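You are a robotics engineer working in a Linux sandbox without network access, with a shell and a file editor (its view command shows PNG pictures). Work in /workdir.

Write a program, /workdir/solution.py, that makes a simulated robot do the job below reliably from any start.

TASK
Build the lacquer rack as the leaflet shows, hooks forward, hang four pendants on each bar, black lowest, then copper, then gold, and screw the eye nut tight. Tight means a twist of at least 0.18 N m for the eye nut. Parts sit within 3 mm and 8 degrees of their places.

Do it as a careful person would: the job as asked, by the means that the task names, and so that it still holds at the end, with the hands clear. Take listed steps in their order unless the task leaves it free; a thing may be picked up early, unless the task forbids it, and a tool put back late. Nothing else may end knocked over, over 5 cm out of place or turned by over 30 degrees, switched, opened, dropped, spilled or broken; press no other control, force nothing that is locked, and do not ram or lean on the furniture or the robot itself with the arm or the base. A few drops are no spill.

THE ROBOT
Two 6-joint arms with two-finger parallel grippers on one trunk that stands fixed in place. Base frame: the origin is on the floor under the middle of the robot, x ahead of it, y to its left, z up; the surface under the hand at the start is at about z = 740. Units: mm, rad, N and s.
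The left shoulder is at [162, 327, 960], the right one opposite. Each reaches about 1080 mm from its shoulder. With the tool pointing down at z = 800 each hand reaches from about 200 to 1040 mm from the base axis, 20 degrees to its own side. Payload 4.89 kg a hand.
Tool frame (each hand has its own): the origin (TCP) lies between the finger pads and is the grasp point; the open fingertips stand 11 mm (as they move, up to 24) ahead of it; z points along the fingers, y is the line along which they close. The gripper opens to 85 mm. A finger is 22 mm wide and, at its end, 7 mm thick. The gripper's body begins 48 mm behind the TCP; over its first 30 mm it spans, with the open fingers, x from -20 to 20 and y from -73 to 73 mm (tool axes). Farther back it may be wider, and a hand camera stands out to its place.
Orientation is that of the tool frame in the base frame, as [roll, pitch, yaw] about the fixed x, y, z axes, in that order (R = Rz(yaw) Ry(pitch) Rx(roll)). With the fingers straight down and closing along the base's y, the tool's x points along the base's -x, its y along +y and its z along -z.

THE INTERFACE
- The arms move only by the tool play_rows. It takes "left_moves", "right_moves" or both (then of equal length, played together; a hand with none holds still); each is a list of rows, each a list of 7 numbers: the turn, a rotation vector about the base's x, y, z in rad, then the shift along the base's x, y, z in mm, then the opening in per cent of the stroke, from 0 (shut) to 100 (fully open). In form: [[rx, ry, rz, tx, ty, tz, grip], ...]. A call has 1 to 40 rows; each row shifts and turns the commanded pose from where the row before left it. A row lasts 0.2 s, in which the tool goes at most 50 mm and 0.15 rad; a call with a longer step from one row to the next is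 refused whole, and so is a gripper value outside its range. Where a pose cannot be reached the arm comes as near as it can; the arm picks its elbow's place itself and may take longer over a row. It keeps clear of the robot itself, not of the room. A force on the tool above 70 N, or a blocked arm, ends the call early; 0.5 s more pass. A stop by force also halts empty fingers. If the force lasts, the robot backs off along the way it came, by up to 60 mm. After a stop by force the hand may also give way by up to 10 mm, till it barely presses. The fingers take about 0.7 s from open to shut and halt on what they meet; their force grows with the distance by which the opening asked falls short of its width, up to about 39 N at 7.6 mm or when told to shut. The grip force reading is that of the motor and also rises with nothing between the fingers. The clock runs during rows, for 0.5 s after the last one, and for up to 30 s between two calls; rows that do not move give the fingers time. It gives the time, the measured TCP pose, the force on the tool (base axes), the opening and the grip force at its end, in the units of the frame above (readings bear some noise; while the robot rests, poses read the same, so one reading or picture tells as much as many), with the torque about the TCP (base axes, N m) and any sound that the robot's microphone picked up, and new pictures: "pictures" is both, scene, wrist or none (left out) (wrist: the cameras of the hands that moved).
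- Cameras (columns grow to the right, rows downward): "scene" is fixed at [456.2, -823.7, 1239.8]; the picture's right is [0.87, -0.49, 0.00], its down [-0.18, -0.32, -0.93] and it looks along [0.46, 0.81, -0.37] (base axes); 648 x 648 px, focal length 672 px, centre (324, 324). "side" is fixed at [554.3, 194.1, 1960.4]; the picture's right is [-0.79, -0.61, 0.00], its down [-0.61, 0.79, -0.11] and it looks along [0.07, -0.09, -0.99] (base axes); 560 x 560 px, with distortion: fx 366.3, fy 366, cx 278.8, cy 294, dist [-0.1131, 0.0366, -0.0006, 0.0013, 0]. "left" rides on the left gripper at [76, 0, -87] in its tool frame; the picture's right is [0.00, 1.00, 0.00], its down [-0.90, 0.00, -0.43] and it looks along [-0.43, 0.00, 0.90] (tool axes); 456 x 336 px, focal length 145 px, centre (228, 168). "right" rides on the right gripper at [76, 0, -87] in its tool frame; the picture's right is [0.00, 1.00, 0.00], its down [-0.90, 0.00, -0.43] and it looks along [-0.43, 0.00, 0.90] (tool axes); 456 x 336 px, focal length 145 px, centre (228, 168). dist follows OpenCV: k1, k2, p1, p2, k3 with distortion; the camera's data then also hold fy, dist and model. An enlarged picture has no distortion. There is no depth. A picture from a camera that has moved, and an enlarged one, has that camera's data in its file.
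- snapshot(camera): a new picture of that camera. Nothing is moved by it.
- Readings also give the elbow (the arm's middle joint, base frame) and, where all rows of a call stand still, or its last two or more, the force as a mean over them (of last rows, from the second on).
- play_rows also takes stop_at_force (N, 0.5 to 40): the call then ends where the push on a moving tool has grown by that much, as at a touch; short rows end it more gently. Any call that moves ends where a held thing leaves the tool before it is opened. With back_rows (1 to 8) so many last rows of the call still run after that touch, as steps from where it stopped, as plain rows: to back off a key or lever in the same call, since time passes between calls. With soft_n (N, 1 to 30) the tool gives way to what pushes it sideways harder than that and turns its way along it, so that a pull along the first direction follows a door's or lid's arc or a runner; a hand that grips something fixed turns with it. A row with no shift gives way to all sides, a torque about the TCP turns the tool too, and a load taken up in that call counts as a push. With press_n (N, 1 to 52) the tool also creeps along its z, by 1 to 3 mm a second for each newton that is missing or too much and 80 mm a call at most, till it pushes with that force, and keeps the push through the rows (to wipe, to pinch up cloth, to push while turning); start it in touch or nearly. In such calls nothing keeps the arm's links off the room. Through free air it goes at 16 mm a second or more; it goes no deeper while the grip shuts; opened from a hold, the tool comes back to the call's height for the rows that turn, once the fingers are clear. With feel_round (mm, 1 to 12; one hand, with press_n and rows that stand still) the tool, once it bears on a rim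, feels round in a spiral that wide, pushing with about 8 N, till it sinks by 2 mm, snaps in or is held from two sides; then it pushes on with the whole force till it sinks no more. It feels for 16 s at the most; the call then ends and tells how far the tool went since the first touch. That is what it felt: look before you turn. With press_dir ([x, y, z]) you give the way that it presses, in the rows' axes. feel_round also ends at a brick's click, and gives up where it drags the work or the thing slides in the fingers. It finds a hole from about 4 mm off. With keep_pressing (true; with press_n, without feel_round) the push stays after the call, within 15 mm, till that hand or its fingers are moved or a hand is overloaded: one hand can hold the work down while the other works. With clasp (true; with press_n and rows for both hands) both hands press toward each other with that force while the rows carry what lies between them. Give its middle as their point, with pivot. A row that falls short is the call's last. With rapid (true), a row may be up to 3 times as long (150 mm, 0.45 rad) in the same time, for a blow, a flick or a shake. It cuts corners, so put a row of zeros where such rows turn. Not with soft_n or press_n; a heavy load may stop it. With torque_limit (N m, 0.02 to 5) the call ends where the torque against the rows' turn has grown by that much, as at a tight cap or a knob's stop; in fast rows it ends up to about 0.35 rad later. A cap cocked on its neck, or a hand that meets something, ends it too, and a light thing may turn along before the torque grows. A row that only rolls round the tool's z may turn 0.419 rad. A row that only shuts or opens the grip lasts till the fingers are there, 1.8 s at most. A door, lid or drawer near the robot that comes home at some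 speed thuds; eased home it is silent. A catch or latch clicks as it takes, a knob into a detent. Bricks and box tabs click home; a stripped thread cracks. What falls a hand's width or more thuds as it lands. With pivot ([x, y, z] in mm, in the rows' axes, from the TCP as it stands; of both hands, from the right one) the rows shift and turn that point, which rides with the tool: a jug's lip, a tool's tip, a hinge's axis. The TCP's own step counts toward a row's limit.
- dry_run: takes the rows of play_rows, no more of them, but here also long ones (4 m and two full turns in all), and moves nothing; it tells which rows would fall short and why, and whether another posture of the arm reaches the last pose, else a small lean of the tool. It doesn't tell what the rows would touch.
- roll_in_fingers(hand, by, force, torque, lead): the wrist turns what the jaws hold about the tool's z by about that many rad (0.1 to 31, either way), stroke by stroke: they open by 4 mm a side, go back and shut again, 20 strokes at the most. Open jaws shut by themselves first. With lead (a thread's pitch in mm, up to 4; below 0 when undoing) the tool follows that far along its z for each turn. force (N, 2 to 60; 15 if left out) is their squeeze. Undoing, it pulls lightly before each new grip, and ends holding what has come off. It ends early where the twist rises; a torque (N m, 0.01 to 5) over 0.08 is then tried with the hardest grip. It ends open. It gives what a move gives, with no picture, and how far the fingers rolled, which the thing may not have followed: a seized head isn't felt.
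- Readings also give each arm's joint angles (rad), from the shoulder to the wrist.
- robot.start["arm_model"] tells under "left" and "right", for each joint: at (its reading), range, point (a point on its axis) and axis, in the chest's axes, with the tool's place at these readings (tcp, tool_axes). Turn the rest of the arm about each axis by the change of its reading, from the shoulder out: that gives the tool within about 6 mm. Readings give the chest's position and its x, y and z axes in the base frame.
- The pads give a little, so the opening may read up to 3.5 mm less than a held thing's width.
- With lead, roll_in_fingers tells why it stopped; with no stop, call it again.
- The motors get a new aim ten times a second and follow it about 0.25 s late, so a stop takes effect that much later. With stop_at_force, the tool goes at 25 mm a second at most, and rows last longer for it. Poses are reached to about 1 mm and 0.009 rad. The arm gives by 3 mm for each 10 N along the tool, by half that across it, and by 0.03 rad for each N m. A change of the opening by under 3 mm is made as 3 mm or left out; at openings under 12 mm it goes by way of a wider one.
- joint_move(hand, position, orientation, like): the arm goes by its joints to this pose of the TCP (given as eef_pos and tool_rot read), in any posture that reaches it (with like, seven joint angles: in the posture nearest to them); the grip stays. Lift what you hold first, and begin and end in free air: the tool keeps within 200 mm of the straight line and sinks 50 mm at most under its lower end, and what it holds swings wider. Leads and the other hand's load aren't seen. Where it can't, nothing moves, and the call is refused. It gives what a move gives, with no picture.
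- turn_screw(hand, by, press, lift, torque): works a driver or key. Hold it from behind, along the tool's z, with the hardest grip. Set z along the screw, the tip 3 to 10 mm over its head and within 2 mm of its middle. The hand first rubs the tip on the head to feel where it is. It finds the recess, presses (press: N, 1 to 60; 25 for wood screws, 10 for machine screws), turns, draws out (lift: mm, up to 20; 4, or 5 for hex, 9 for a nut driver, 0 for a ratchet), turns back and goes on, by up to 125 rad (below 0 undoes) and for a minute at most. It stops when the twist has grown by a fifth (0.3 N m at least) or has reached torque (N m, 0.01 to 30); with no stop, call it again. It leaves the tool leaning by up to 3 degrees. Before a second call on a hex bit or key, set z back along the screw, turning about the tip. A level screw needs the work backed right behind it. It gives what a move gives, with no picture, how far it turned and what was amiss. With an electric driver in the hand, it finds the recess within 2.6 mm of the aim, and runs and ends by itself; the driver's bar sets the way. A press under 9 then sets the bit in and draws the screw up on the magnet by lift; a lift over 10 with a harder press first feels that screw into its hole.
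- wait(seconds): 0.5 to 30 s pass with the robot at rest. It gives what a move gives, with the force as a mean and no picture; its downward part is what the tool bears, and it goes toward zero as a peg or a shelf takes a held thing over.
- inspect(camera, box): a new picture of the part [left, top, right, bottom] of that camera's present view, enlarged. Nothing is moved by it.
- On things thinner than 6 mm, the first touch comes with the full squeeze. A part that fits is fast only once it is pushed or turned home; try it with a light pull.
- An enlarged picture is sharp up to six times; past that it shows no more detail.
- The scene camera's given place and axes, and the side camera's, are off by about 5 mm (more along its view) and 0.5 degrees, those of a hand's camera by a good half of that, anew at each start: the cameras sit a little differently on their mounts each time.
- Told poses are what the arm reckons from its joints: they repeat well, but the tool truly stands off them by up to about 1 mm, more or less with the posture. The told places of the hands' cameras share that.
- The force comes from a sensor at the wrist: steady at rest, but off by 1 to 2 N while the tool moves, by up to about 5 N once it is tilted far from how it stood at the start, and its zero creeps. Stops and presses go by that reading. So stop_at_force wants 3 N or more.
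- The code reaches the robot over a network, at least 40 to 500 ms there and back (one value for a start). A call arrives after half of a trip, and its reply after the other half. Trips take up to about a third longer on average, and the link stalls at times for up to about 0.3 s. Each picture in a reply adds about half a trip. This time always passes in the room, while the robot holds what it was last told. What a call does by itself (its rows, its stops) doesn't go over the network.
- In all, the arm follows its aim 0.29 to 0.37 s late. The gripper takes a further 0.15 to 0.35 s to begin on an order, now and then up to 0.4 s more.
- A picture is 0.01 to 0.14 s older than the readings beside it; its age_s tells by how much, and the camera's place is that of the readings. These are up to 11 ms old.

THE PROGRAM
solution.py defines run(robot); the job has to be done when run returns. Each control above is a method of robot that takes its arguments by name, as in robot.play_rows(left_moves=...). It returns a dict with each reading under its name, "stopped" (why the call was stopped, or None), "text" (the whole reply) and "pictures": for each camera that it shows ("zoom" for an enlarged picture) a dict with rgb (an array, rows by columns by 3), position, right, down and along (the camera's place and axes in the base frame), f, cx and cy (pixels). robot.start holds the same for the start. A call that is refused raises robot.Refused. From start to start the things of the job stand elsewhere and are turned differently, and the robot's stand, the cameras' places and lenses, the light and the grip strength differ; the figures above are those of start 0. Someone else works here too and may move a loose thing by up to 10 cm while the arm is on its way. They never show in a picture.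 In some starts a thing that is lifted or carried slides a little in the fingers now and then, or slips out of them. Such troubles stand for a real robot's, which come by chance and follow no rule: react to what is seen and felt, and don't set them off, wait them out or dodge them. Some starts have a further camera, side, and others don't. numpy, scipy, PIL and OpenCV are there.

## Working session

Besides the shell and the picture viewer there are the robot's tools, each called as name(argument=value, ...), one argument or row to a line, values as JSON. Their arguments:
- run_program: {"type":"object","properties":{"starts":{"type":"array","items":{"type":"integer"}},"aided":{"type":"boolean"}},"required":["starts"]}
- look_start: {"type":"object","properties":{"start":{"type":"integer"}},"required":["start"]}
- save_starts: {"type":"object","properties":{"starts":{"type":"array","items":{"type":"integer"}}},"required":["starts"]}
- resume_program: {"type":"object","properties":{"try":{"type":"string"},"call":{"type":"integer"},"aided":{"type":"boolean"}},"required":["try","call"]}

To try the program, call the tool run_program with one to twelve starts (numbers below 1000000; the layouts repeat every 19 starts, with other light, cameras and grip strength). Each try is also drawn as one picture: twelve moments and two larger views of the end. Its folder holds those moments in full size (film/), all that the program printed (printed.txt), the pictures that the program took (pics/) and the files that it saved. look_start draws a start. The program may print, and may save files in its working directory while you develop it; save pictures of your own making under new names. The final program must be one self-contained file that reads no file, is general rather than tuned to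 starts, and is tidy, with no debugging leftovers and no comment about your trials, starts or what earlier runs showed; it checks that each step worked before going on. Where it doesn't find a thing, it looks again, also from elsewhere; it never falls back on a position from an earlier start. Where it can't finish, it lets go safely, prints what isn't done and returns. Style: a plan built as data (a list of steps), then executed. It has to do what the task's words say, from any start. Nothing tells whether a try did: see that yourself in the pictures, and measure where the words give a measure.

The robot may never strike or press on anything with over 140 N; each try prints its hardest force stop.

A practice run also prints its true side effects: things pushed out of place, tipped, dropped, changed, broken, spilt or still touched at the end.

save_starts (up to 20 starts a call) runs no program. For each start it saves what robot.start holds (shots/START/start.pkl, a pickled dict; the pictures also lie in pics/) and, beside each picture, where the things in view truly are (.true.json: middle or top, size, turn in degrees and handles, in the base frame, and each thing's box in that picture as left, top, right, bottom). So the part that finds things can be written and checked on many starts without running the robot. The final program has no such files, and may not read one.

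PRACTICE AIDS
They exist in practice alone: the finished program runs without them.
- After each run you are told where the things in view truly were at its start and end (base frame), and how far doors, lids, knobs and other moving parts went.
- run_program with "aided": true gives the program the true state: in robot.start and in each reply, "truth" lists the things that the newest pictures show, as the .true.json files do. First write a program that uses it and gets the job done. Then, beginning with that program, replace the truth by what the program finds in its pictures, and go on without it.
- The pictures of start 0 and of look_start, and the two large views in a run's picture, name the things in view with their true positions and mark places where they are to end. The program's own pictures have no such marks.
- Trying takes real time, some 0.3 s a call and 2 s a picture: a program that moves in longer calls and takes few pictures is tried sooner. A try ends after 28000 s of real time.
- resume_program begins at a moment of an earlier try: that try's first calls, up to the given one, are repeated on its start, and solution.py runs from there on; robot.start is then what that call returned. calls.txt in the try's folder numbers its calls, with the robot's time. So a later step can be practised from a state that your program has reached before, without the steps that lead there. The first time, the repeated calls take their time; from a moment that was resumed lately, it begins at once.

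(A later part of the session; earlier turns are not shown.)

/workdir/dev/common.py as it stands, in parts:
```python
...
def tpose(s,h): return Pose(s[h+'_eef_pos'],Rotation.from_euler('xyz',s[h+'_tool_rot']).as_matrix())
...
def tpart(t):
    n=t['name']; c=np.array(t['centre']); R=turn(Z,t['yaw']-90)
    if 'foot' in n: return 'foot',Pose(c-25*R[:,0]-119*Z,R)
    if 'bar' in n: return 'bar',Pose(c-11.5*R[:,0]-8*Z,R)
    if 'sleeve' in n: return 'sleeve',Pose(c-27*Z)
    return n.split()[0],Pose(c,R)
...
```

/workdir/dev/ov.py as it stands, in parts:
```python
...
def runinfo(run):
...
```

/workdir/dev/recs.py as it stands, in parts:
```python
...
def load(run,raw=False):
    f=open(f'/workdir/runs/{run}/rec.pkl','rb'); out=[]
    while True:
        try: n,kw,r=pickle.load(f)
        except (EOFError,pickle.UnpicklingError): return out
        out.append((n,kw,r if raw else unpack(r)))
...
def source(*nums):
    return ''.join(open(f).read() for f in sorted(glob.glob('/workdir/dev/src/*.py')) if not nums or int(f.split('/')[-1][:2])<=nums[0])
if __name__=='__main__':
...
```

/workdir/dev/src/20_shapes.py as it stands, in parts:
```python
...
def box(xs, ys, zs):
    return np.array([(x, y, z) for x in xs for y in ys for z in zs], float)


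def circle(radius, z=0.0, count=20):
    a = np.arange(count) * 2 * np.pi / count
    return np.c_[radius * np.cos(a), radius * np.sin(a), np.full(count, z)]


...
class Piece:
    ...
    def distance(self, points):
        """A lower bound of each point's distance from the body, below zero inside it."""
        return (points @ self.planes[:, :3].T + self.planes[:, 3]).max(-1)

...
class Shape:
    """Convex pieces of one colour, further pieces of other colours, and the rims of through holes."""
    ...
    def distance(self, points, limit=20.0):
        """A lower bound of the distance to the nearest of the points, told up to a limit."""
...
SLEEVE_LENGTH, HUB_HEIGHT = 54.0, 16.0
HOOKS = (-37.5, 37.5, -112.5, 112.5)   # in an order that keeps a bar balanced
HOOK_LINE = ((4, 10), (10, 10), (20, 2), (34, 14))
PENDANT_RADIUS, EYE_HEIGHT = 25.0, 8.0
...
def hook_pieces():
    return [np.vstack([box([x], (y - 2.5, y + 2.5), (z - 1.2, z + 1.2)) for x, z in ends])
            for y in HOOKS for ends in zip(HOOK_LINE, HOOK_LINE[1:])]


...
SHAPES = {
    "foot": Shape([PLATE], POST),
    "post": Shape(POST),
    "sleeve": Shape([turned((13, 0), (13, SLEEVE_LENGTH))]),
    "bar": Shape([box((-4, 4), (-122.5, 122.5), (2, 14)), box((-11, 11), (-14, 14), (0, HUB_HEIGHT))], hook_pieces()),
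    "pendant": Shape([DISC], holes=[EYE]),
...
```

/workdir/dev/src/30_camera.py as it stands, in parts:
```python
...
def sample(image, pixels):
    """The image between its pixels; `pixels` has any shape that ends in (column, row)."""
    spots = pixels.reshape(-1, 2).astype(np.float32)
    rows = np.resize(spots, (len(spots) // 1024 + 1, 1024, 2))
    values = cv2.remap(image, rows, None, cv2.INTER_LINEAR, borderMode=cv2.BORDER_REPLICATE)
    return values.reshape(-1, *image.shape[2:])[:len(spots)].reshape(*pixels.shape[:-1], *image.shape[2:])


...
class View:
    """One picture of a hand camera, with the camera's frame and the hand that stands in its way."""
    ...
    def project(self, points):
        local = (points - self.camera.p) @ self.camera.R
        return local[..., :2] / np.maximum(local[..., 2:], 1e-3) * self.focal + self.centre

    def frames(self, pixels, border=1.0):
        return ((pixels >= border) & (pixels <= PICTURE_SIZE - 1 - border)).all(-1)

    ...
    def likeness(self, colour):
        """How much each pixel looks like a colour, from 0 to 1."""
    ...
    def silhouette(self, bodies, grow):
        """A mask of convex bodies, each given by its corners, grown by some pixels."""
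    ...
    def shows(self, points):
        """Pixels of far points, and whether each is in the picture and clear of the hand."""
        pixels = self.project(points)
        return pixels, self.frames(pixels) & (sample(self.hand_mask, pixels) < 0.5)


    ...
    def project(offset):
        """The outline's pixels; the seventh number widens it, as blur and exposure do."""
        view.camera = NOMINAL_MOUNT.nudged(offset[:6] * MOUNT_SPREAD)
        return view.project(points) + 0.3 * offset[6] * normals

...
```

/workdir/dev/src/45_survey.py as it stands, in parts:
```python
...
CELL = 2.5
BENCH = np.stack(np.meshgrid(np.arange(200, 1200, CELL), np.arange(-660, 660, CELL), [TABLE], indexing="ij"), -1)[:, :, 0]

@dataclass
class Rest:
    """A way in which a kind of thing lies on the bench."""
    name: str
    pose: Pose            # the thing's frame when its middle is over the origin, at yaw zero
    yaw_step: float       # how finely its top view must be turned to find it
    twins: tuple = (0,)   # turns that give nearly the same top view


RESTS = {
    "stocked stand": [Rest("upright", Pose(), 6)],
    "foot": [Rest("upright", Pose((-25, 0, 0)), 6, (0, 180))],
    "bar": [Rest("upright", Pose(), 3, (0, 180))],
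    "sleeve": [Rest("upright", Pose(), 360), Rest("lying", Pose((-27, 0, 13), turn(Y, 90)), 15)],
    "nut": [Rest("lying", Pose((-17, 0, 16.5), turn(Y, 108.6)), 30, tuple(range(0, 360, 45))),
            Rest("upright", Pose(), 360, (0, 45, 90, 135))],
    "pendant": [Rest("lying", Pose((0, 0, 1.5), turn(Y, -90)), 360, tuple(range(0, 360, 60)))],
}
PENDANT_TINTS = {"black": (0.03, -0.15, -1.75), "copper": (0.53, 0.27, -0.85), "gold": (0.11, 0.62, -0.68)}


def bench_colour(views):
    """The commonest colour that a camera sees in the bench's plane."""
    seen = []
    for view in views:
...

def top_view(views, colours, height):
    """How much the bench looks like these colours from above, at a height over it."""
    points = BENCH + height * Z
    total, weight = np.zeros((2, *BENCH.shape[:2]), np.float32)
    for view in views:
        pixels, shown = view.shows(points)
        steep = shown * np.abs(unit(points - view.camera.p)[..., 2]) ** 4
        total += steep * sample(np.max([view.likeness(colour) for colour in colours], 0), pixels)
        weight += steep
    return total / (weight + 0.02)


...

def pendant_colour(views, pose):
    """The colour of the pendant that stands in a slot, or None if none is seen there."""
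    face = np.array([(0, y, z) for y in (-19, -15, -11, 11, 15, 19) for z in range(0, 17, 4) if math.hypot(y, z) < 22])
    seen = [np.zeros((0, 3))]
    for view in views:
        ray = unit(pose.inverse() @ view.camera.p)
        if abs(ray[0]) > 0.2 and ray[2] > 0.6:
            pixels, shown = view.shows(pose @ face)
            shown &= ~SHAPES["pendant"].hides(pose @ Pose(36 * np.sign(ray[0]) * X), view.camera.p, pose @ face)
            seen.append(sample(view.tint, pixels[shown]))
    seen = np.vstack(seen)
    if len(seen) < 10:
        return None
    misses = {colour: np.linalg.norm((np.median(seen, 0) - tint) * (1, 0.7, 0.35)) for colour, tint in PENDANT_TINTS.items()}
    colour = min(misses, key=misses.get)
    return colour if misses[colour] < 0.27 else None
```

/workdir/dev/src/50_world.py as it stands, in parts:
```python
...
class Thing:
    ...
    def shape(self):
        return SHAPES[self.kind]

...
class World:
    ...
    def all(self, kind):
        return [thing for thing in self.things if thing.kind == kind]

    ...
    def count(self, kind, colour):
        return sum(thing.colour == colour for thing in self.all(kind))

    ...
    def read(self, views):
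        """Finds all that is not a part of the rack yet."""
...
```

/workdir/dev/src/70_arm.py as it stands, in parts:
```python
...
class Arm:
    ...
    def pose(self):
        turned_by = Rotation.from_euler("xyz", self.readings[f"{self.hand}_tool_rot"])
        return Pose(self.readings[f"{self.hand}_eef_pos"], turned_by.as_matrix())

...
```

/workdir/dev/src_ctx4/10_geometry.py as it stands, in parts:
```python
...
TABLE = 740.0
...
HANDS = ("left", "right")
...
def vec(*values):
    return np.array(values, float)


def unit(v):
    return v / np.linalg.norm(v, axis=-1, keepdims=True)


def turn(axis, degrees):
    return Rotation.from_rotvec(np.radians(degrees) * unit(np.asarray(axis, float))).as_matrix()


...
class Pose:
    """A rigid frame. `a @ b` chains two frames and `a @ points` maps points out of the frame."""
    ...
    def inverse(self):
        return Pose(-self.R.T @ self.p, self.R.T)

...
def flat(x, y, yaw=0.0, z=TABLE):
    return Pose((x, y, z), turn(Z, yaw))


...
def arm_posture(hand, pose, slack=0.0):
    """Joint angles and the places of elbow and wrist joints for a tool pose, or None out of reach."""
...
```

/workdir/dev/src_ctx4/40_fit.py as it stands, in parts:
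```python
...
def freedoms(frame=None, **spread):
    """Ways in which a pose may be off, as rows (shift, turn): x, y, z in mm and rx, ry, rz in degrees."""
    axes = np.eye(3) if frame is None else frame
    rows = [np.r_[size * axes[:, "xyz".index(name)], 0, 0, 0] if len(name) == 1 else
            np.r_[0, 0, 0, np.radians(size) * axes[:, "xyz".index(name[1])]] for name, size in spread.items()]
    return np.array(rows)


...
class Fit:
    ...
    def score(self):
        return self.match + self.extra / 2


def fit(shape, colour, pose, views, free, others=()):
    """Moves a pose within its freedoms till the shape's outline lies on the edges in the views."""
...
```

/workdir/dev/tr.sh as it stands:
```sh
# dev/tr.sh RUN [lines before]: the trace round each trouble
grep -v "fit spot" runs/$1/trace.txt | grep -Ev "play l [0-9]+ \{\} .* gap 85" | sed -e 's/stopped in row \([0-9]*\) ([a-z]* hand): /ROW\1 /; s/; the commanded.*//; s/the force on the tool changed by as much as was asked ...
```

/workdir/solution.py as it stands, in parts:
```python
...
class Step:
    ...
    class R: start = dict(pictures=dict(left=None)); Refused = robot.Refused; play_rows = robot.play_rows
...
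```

View /workdir/dev/v/m1.png

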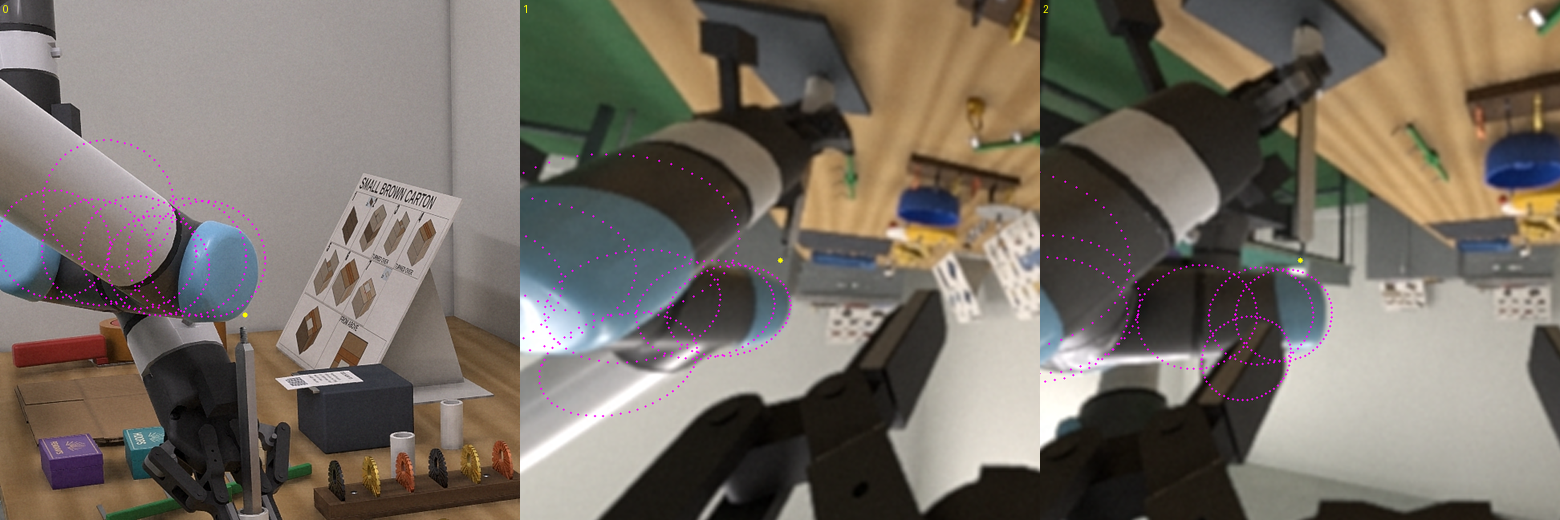

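```bash
cd /workdir; grep -A3 "rods = " dev/src_ctx4/55_space.py
export OMP_NUM_THREADS=1; cat > /tmp/a.py <<'E'
exec(open('/workdir/dev/common.py').read())
import re
# least distances between arm parts and the post in all recorded states without contact
for run in [f'018_start{s}' for s in (0,3,4,6,9,14)]+['014_start5','014_start11','014_start17','010_start5']:
    try: L=[c for c in recs.load(run,raw=True) if not isinstance(c[2],str)]
    except Exception as e: continue
    foot=None; best={}
    for n,(name,kw,r) in enumerate(L):
        for t in r.get('truth') or []:
            if 'foot' in t['name']: foot=tpart(t)[1]
        if foot is None or 'left_eef_pos' not in r: continue
        post=foot@np.array([(0,0,z) for z in range(16,239,2)])
        for h in HANDS:
            T=tpose(r,h); a=arm_posture(h,T,.3)
            if a is None: continue
            e,f,k,w=a[1]; side=unit(k-f); e=e+7*side; f=f+7*side
            for nm,(p,q) in dict(fore=(e,f),w1=(f,k),w2=(k,w)).items():
                d=np.linalg.norm(np.linspace(p,q,60)[:,None]-post,axis=2); i,j=np.unravel_index(d.argmin(),d.shape)
                touched=any('leant' in x for x in r)
                if touched and nm=='fore': print('  touch',run,n,h,round(d.min()),i,(post[j]-f)@np.array([unit(f-e),side,np.cross(unit(f-e),side)]).T,[x for x in r if 'leant' in x])
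                if not touched and d.min()<best.get(nm,(999,))[0]: best[nm]=(round(d.min()),n,int(i))
    print(run,best)
E
python3 /tmp/a.py
```

```text
    rods = [(elbow, forearm, 14, 58), (forearm, knee + 25 * unit(knee - forearm), 7, 52),
            (knee, wrist + 20 * unit(wrist - knee), 6, 52), (wrist - 20 * along, wrist + 70 * along, 5, 48)]
    return (np.vstack([np.linspace(a, b, count) for a, b, count, _ in rods]),
            np.concatenate([np.full(count, radius) for *_, count, radius in rods]))
018_start0 {'fore': (196, 103, 53), 'w1': (80, 103, 59), 'w2': (80, 103, 0)}
018_start3 {'fore': (153, 33, 59), 'w1': (91, 91, 59), 'w2': (91, 91, 0)}
018_start4 {'fore': (69, 195, 48), 'w1': (70, 205, 34), 'w2': (89, 207, 0)}
018_start6 {'fore': (83, 111, 59), 'w1': (83, 111, 0), 'w2': (123, 59, 59)}
018_start9 {'fore': (79, 59, 54), 'w1': (69, 59, 25), 'w2': (92, 79, 30)}
  touch 018_start14 198 left 663 59 [167.97 574.99 283.53] ['the right forearm leant on something, up to 58 N']
  touch 018_start14 198 right 68 59 [ 59.36 -28.37 -18.33] ['the right forearm leant on something, up to 58 N']
  touch 018_start14 199 left 662 59 [170.02 574.5  282.03] ['the right forearm leant on something, up to 65 N']
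  touch 018_start14 199 right 67 59 [ 58.97 -29.34 -12.89] ['the right forearm leant on something, up to 65 N']
  touch 018_start14 200 left 663 59 [173.96 574.81 280.38] ['the right forearm leant on something, up to 23 N']
  touch 018_start14 200 right 64 59 [ 55.9  -30.81  -5.41] ['the right forearm leant on something, up to 23 N']
  touch 018_start14 201 left 663 59 [173.99 575.03 280.09] ['the right forearm leant on something, up to 19 N']
  touch 018_start14 201 right 65 59 [ 56.3  -31.12  -5.05] ['the right forearm leant on something, up to 19 N']
  touch 018_start14 202 left 662 59 [168.38 574.35 283.3 ] ['the right forearm leant on something, up to 6 N']
  touch 018_start14 202 right 118 59 [ 50.77 -68.82 -80.68] ['the right forearm leant on something, up to 6 N']
018_start14 {'fore': (70, 180, 46), 'w1': (86, 175, 59), 'w2': (86, 175, 0)}
014_start5 {'fore': (149, 193, 59), 'w1': (106, 149, 59), 'w2': (83, 149, 39)}
014_start11 {'fore': (129, 137, 59), 'w1': (119, 53, 59), 'w2': (110, 53, 33)}
014_start17 {'fore': (148, 172, 59), 'w1': (95, 59, 59), 'w2': (76, 53, 44)}
  touch 010_start5 50 left 561 59 [176.6  450.42 283.27] ['the right forearm leant on something, up to 76 N']
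  touch 010_start5 50 right 182 59 [  6.55 181.44   5.73] ['the right forearm leant on something, up to 76 N']
  touch 010_start5 52 left 563 59 [176.6  453.33 282.7 ] ['the right forearm leant on something, up to 72 N']
  touch 010_start5 52 right 182 59 [  9.34 181.67   8.82] ['the right forearm leant on something, up to 72 N']
010_start5 {'fore': (182, 53, 59), 'w1': (56, 53, 59), 'w2': (55, 53, 9)}
```

```bash
cd /workdir; export OMP_NUM_THREADS=1 OPENBLAS_NUM_THREADS=1; cat > /tmp/b.py <<'E'
exec(open('/workdir/dev/ov.py').read())
import re
cases=[]
for s in (0,4,9):
    run=f'018_start{s}'; V=runinfo(run); seen=collections.Counter()
    for l in open(f'/workdir/runs/{run}/trace.txt'):
        m=re.match(r'\[(\d+) .*fit (\w+) bar m([\d.]+).* at \(([^)]*)\) (\S+)',l)
        if m and m[2] in('see_resting','hang','see_held') and seen[m[2]]<3:
            seen[m[2]]+=1; p=vec(*eval(m[4])); cases.append((m[2],V[int(m[1])],flat(p[0],p[1],float(m[5]),p[2])))
def make(P):
    w,z0,z1,c,hx,hy,hc,L=P[:8]
    def cham(x,y,za,zb,c): return np.vstack([box((-x+c,x-c),(-y+c,y-c),(za,zb)),box((-x,x),(-y+c,y-c),(za+c,zb-c)),box((-x+c,x-c),(-y,y),(za+c,zb-c))])
    line=((4,P[8]),(P[9],P[8]),(P[10],P[11]),(P[12],P[13]))
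    hooks=[np.vstack([box([x],(y-P[14],y+P[14]),(z-P[15],z+P[15])) for x,z in ends]) for y in HOOKS for ends in zip(line,line[1:])]
    return Shape([cham(w,L,z0,z1,c),cham(hx,hy,0,16,hc)],hooks)
P=vec(4,2,14,.01,11,14,.01,122.5,10,10,20,2,34,14,2.5,1.2)
def ev(P,verbose=False):
    S=make(P); R=[]
    for who,v,pose in cases:
        free=freedoms(x=.7,y=.7,rz=.4) if who=='see_resting' else freedoms(pose.R,x=.5,y=.5,z=1,rx=.7,rz=.4)
        f=fit(S,'green',pose,[v],free); R.append((f.match,f.extra))
        if verbose: print(who[:8],f'{f.match:.2f}/{f.extra:.2f}',(pose.R.T@(f.pose.p-pose.p)).round(1),end='; ')
    return np.mean(R,0)
if __name__=='__main__':
    print(len(cases),ev(P))
    for i,vals in ((3,(.5,.9,1.3)),(1,(1.5,2.5,3)),(2,(13,13.5,14.5)),(6,(.4,.8)),(0,(3.8,4.2)),(7,(122,123,124,125))):
        best=ev(P)[0]
        for x in vals:
            Q=P.copy(); Q[i]=x; e=ev(Q); print(i,x,e.round(3),end=' | ')
            if e[0]>best: best=e[0]; B=Q
        if best>ev(P)[0]: P=B
        print(flush=True)
    print(P); ev(P,True)
E
timeout 570 python3 /tmp/b.py
```

```text
24 [0.84 0.72]
3 0.5 [0.87 0.72] | 3 0.9 [0.88 0.73] | 3 1.3 [0.88 0.74] | 
1 1.5 [0.87 0.73] | 1 2.5 [0.89 0.73] | 1 3 [0.89 0.73] | 
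2 13 [0.87 0.73] | 2 13.5 [0.89 0.73] | 2 14.5 [0.9  0.73] | 
6 0.4 [0.91 0.73] | 6 0.8 [0.9  0.73] | 
0 3.8 [0.9  0.73] | 0 4.2 [0.9  0.73] | 
7 122 [0.91 0.73] | 7 123 [0.91 0.72] | 7 124 [0.89 0.72] | 7 125 [0.88 0.73] | 
[  4.    3.   14.5   1.3  11.   14.    0.4 123.   10.   10.   20.    2.   34.   14.    2.5   1.2]
see_rest 0.97/0.83 [0.  0.2 0. ]; see_rest 0.94/0.77 [-0.   0.1  0. ]; see_rest 0.93/0.74 [0.  0.1 0. ]; see_held 0.96/0.66 [-0.2 -0.2  0.1]; hang 0.82/0.77 [0.1 0.2 0.2]; hang 0.80/0.57 [-0.   0.   0.1]; hang 0.98/0.70 [-0.1  0.4  0.3]; see_held 0.95/0.69 [-0.  -0.   0.1]; see_held 0.94/0.77 [-0.1 -0.1  0.2]; see_rest 0.99/0.83 [ 0.  -0.1  0. ]; see_rest 0.99/0.87 [ 0.1 -0.   0. ]; see_rest 0.99/0.83 [ 0.  -0.1  0. ]; see_held 0.84/0.78 [-0.1  0.2 -1.9]; see_held 0.96/0.79 [-0.2  0.  -0. ]; hang 0.82/0.67 [ 0.1 -0.1 -0.1]; hang 0.77/0.74 [ 0.  -0.2  0.4]; hang 0.98/0.67 [-0.1  0.7  0.4]; see_rest 0.97/0.75 [-0.   0.1  0. ]; see_rest 0.97/0.80 [0.  0.2 0. ]; see_rest 0.86/0.45 [ 1.1 -0.   0. ]; see_held 0.95/0.85 [-0.2  0.1  0.3]; hang 0.76/0.52 [ 0.1 -0.  -0.2]; hang 0.66/0.53 [ 0.1 -0.2  0.2]; hang 0.97/0.80 [-0.2  0.3  0.8]; 
```

```bash
cd /workdir; export OMP_NUM_THREADS=1 OPENBLAS_NUM_THREADS=1; cat > /tmp/c.py <<'E'
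__name__='x'
exec(open('/tmp/b.py').read())
P=vec(4,3,14.2,1.2,11,14,.4,122.5,10,10,20,2,34,14,2.5,1.2)
def tot(P): e=ev(P); return e[0]+.5*e[1]
best=tot(P); print(best)
part=int(sys.argv[1])
for i,d in ([(1,.4),(2,.3),(3,.3),(1,.3),(2,.3),(0,.15),(4,.2),(5,.3)],[(8,.6),(9,1),(10,1),(11,.5),(12,.7),(13,.7),(14,.3),(15,.25)])[part]:
    for sgn in (1,-1):
        moved=False
        while True:
            Q=P.copy(); Q[i]+=sgn*d; e=tot(Q)
            if e>best+.001: best,P,moved=e,Q,True
            else: break
        if moved: break
    print(i,P[i].round(2),round(best,3),end=' | ',flush=True)
print(P)
E
(timeout 570 python3 /tmp/c.py 0 > /tmp/o0 & timeout 570 python3 /tmp/c.py 1 > /tmp/o1; wait); cat /tmp/o0 /tmp/o1
```

```text
1.2656032168853488
1 3.8 1.273 | 2 14.8 1.276 | 3 1.2 1.276 | 1 3.8 1.276 | 2 14.8 1.276 | 0 4.0 1.276 | 4 11.0 1.276 | 5 13.7 1.278 | [  4.    3.8  14.8   1.2  11.   13.7   0.4 122.5  10.   10.   20.    2.   34.   14.    2.5   1.2]
1.2656032168853488
8 10.0 1.266 | 9 10.0 1.266 | 10 18.0 1.285 | 11 3.0 1.295 | 12 32.6 1.301 | 13 14.0 1.301 | 14 2.5 1.301 | 15 1.2 1.301 | [  4.    3.   14.2   1.2  11.   14.    0.4 122.5  10.   10.   18.    3.   32.6  14.    2.5   1.2]
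```

```bash
cd /workdir; cp -r dev/src dev/src_ctx5; python3 - <<'E'
def edit(p, *pairs):
    p='/workdir/dev/src/'+p; s=open(p).read()
    for a,b in pairs:
        assert s.count(a)==1,(p,a,s.count(a)); s=s.replace(a,b)
    open(p,'w').write(s)
open('/workdir/dev/ed.py','w').write('''def edit(p, *pairs):
    p='/workdir/dev/src/'+p if '/' not in p else p; s=open(p).read()
    for a,b in pairs:
        assert s.count(a)==1,(p,a,s.count(a)); s=s.replace(a,b)
    open(p,'w').write(s)
def between(p, a, b, new):
    """replaces from the start of a up to the start of b (or the end)"""
    p='/workdir/dev/src/'+p; s=open(p).read(); assert s.count(a)==1,(a,s.count(a)); i=s.index(a); j=s.index(b,i) if b else len(s)
    open(p,'w').write(s[:i]+new+s[j:])
''')
exec(open('/workdir/dev/ed.py').read())
edit('20_shapes.py',
('''def circle(radius''','''def bevelled(x, y, low, high, bevel):
    """A box round the z axis with its edges taken off."""
    return np.vstack([box((a - x, x - a), (b - y, y - b), (low + c, high - c)) for a, b, c in bevel * (1 - np.eye(3))])


def circle(radius'''),
('HOOK_LINE = ((4, 10), (10, 10), (20, 2), (34, 14))','HOOK_LINE = ((4, 10), (10, 10), (19, 2.7), (33, 14))'),
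('Shape([box((-4, 4), (-122.5, 122.5), (2, 14)), box((-11, 11), (-14, 14), (0, HUB_HEIGHT))], hook_pieces())','Shape([bevelled(4, 122.5, 3.3, 14.3, 1.2), bevelled(11, 14, 0, HUB_HEIGHT, 0.4)], hook_pieces())'))

between('45_survey.py','@dataclass\nclass Rest','PENDANT_TINTS =','''@dataclass
class Rest:
    """A way in which a kind of thing lies."""
    pose: Pose            # the thing's frame when its middle is over the origin, at yaw zero
    yaw_step: float       # how finely its top view must be turned to find it
    twins: tuple = (0,)   # turns that give nearly the same top view
    level: bool = True    # whether it needs nothing to lean on


def leaning(slope):
    return Rest(Pose((0, 0, 1.5 + PENDANT_RADIUS * math.sin(math.radians(slope))), turn(Y, slope - 90)), 30, (0, 180), False)


# The first rest of each kind is the one in which it is laid out.
RESTS = {
    "stocked stand": [Rest(Pose(), 6)],
    "foot": [Rest(Pose((-25, 0, 0)), 6, (0, 180))],
    "bar": [Rest(pose, 3, (0, 180)) for pose in (Pose(), Pose((8, 0, 11), turn(Y, -90)), Pose(HUB_HEIGHT * Z, turn(X, 180)))],
    "sleeve": [Rest(Pose(), 360), Rest(Pose((-27, 0, 13), turn(Y, 90)), 15)],
    "nut": [Rest(Pose((-17, 0, 16.5), turn(Y, 108.6)), 30, tuple(range(0, 360, 45))), Rest(Pose(), 360, (0, 45, 90, 135))],
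    "pendant": [Rest(Pose(1.5 * Z, turn(Y, -90)), 360), leaning(35), leaning(70)],
}
ROUND_AXIS = {"pendant": "x", "nut": "z"}
''')
between('45_survey.py','def top_view','def pendant_colour','''def top_view(views, colours, height, others=()):
    """How much the bench looks like these colours from above, at a height over it, past some known things."""
    points = BENCH + height * Z
    bodies = [pose @ piece.corners for shape, pose in others for piece in shape.coloured]
    bodies = [body for body in bodies if body[:, 2].max() > TABLE + height + 3]
    total, weight = np.zeros((2, *BENCH.shape[:2]), np.float32)
    for view in views:
        pixels, shown = view.shows(points)
        steep = shown * (1 - sample(view.silhouette(bodies, 1), pixels)) * np.abs(unit(points - view.camera.p)[..., 2]) ** 4
        total += steep * sample(np.max([view.likeness(colour) for colour in colours], 0), pixels)
        weight += steep
    return total / (weight + 0.02)


def likely_places(views, kind, colour, rest, area, count, others=()):
    """The places (strength, x, y, yaw) within an area where the top view looks most like a thing at rest."""
    bodies = [rest.pose @ piece.corners for piece in SHAPES[kind].coloured]
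    corners, colours = np.vstack(bodies), [colour, *PENDANT_TINTS] if kind == "stocked stand" else [colour]
    picture = top_view(views, colours, (corners[:, 2].max() + corners[:, 2].min()) / 2, others)
    half = int(np.linalg.norm(corners[:, :2], axis=1).max() / CELL) + 8
    yaws, scores = np.arange(0, 180, rest.yaw_step), []
    for yaw in yaws:
        stamp = np.zeros((2 * half + 1, 2 * half + 1), np.uint8)
        for body in bodies:
            cells = (body @ turn(Z, yaw).T)[:, 1::-1] / CELL + half
            cv2.fillConvexPoly(stamp, cv2.convexHull((cells * 16).astype(np.int32)), 1, shift=4)
        away = ndimage.distance_transform_edt(stamp == 0)
        around = (away > 2) & (away < 7)
        scores.append(cv2.filter2D(picture, -1, stamp / stamp.sum() - around / around.sum()))
    best = np.max(scores, 0) * area
    peaks = np.argwhere((best == ndimage.maximum_filter(best, 11)) & (best > 0.08))
    peaks = sorted(map(tuple, peaks), key=lambda cell: -best[cell])[:count]
    return [(best[cell], *BENCH[cell][:2], yaws[np.argmax([score[cell] for score in scores])]) for cell in peaks]


def nearest_views(views, place):
    """The four views that show a place best from above."""
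    views = [view for view in views if view.frames(view.project(place), -20) and unit(view.camera.p - place)[2] > 0.5]
    return sorted(views, key=lambda view: np.linalg.norm(view.camera.p - place) / view.focal)[:4]


def resting_freedoms(kind, pose, spread, tilted=False):
    """The ways in which a thing that rests may be off by about `spread` mm."""
    swing = np.degrees(spread / np.linalg.norm(SHAPES[kind].corners @ pose.R[:2].T, axis=1).max())
    free = [freedoms(x=spread, y=spread)]
    if kind != "sleeve" or abs(pose.R[2, 2]) < 0.9:
        free.append(freedoms(rz=swing))
    if kind == "nut" and pose.R[2, 2] < 0.9:
        free.append(freedoms(pose.R, rz=8))
    if tilted:
        free += [freedoms(z=spread), freedoms(pose.R, rx=swing, ry=2 * spread, rz=swing)]
    return np.vstack(free)


def search(views, kind, colour, area, count, others, rests, tilted=False):
    """Fits of the things of a kind that the views show within an area, the best first."""
    found, distinct = [], []
    for rest in rests:
        for _, x, y, yaw in likely_places(views, kind, colour, rest, area, count, others):
            seeing = nearest_views(views, vec(x, y, TABLE + 15))
            for pose in (flat(x, y, yaw + twin) @ rest.pose for twin in rest.twins):
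                found.append(fit(SHAPES[kind], colour, pose, seeing, resting_freedoms(kind, pose, 4.0, tilted), others))
    for one in sorted(found, key=lambda one: -one.score):
        skin = one.pose @ SHAPES[kind].skin
        if tilted or all(SHAPES[kind].distance(other.pose.inverse() @ skin) > 0 for other in distinct):
            distinct.append(one)
    return distinct


def best_spin(views, kind, colour, pose, free, others):
    """The best fit of a thing whose turn about its own round axis isn't known."""
    if kind not in ROUND_AXIS:
        return fit(SHAPES[kind], colour, pose, views, free, others)
    axis = ROUND_AXIS[kind]
    free = np.vstack([free, freedoms(pose.R, **{"r" + axis: 8})])
    spins = [Pose(R=turn(np.eye(3)["xyz".index(axis)], spin)) for spin in range(0, 360, 30)]
    return max((fit(SHAPES[kind], colour, pose @ spin, views, free, others) for spin in spins), key=lambda one: one.score)


def search_fallen(views, kind, colour, area, others):
    """The best fit of a thing that may lie any way up, on the bench or on something low."""
    rests = [replace(rest, pose=rest.pose + lift * Z) for rest in RESTS[kind] for lift in (0, 9, 18)]
    found = [best_spin(views, kind, colour, one.pose, resting_freedoms(kind, one.pose, 1.2, True), others)
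             for one in search(views, kind, colour, area, 2, others, rests, True)[:3]]
    return max(found, key=lambda one: one.score, default=Fit(Pose()))


''')
E
grep -n "ROUND_AXIS" -B3 -A3 dev/src/45_survey.py | head -12
```

```text
28-    "nut": [Rest(Pose((-17, 0, 16.5), turn(Y, 108.6)), 30, tuple(range(0, 360, 45))), Rest(Pose(), 360, (0, 45, 90, 135))],
29-    "pendant": [Rest(Pose(1.5 * Z, turn(Y, -90)), 360), leaning(35), leaning(70)],
30-}
31:ROUND_AXIS = {"pendant": "x", "nut": "z"}
32-PENDANT_TINTS = {"black": (0.03, -0.15, -1.75), "copper": (0.53, 0.27, -0.85), "gold": (0.11, 0.62, -0.68)}
33-
34-
--
115-
116-def best_spin(views, kind, colour, pose, free, others):
117-    """The best fit of a thing whose turn about its own round axis isn't known."""
118:    if kind not in ROUND_AXIS:
```

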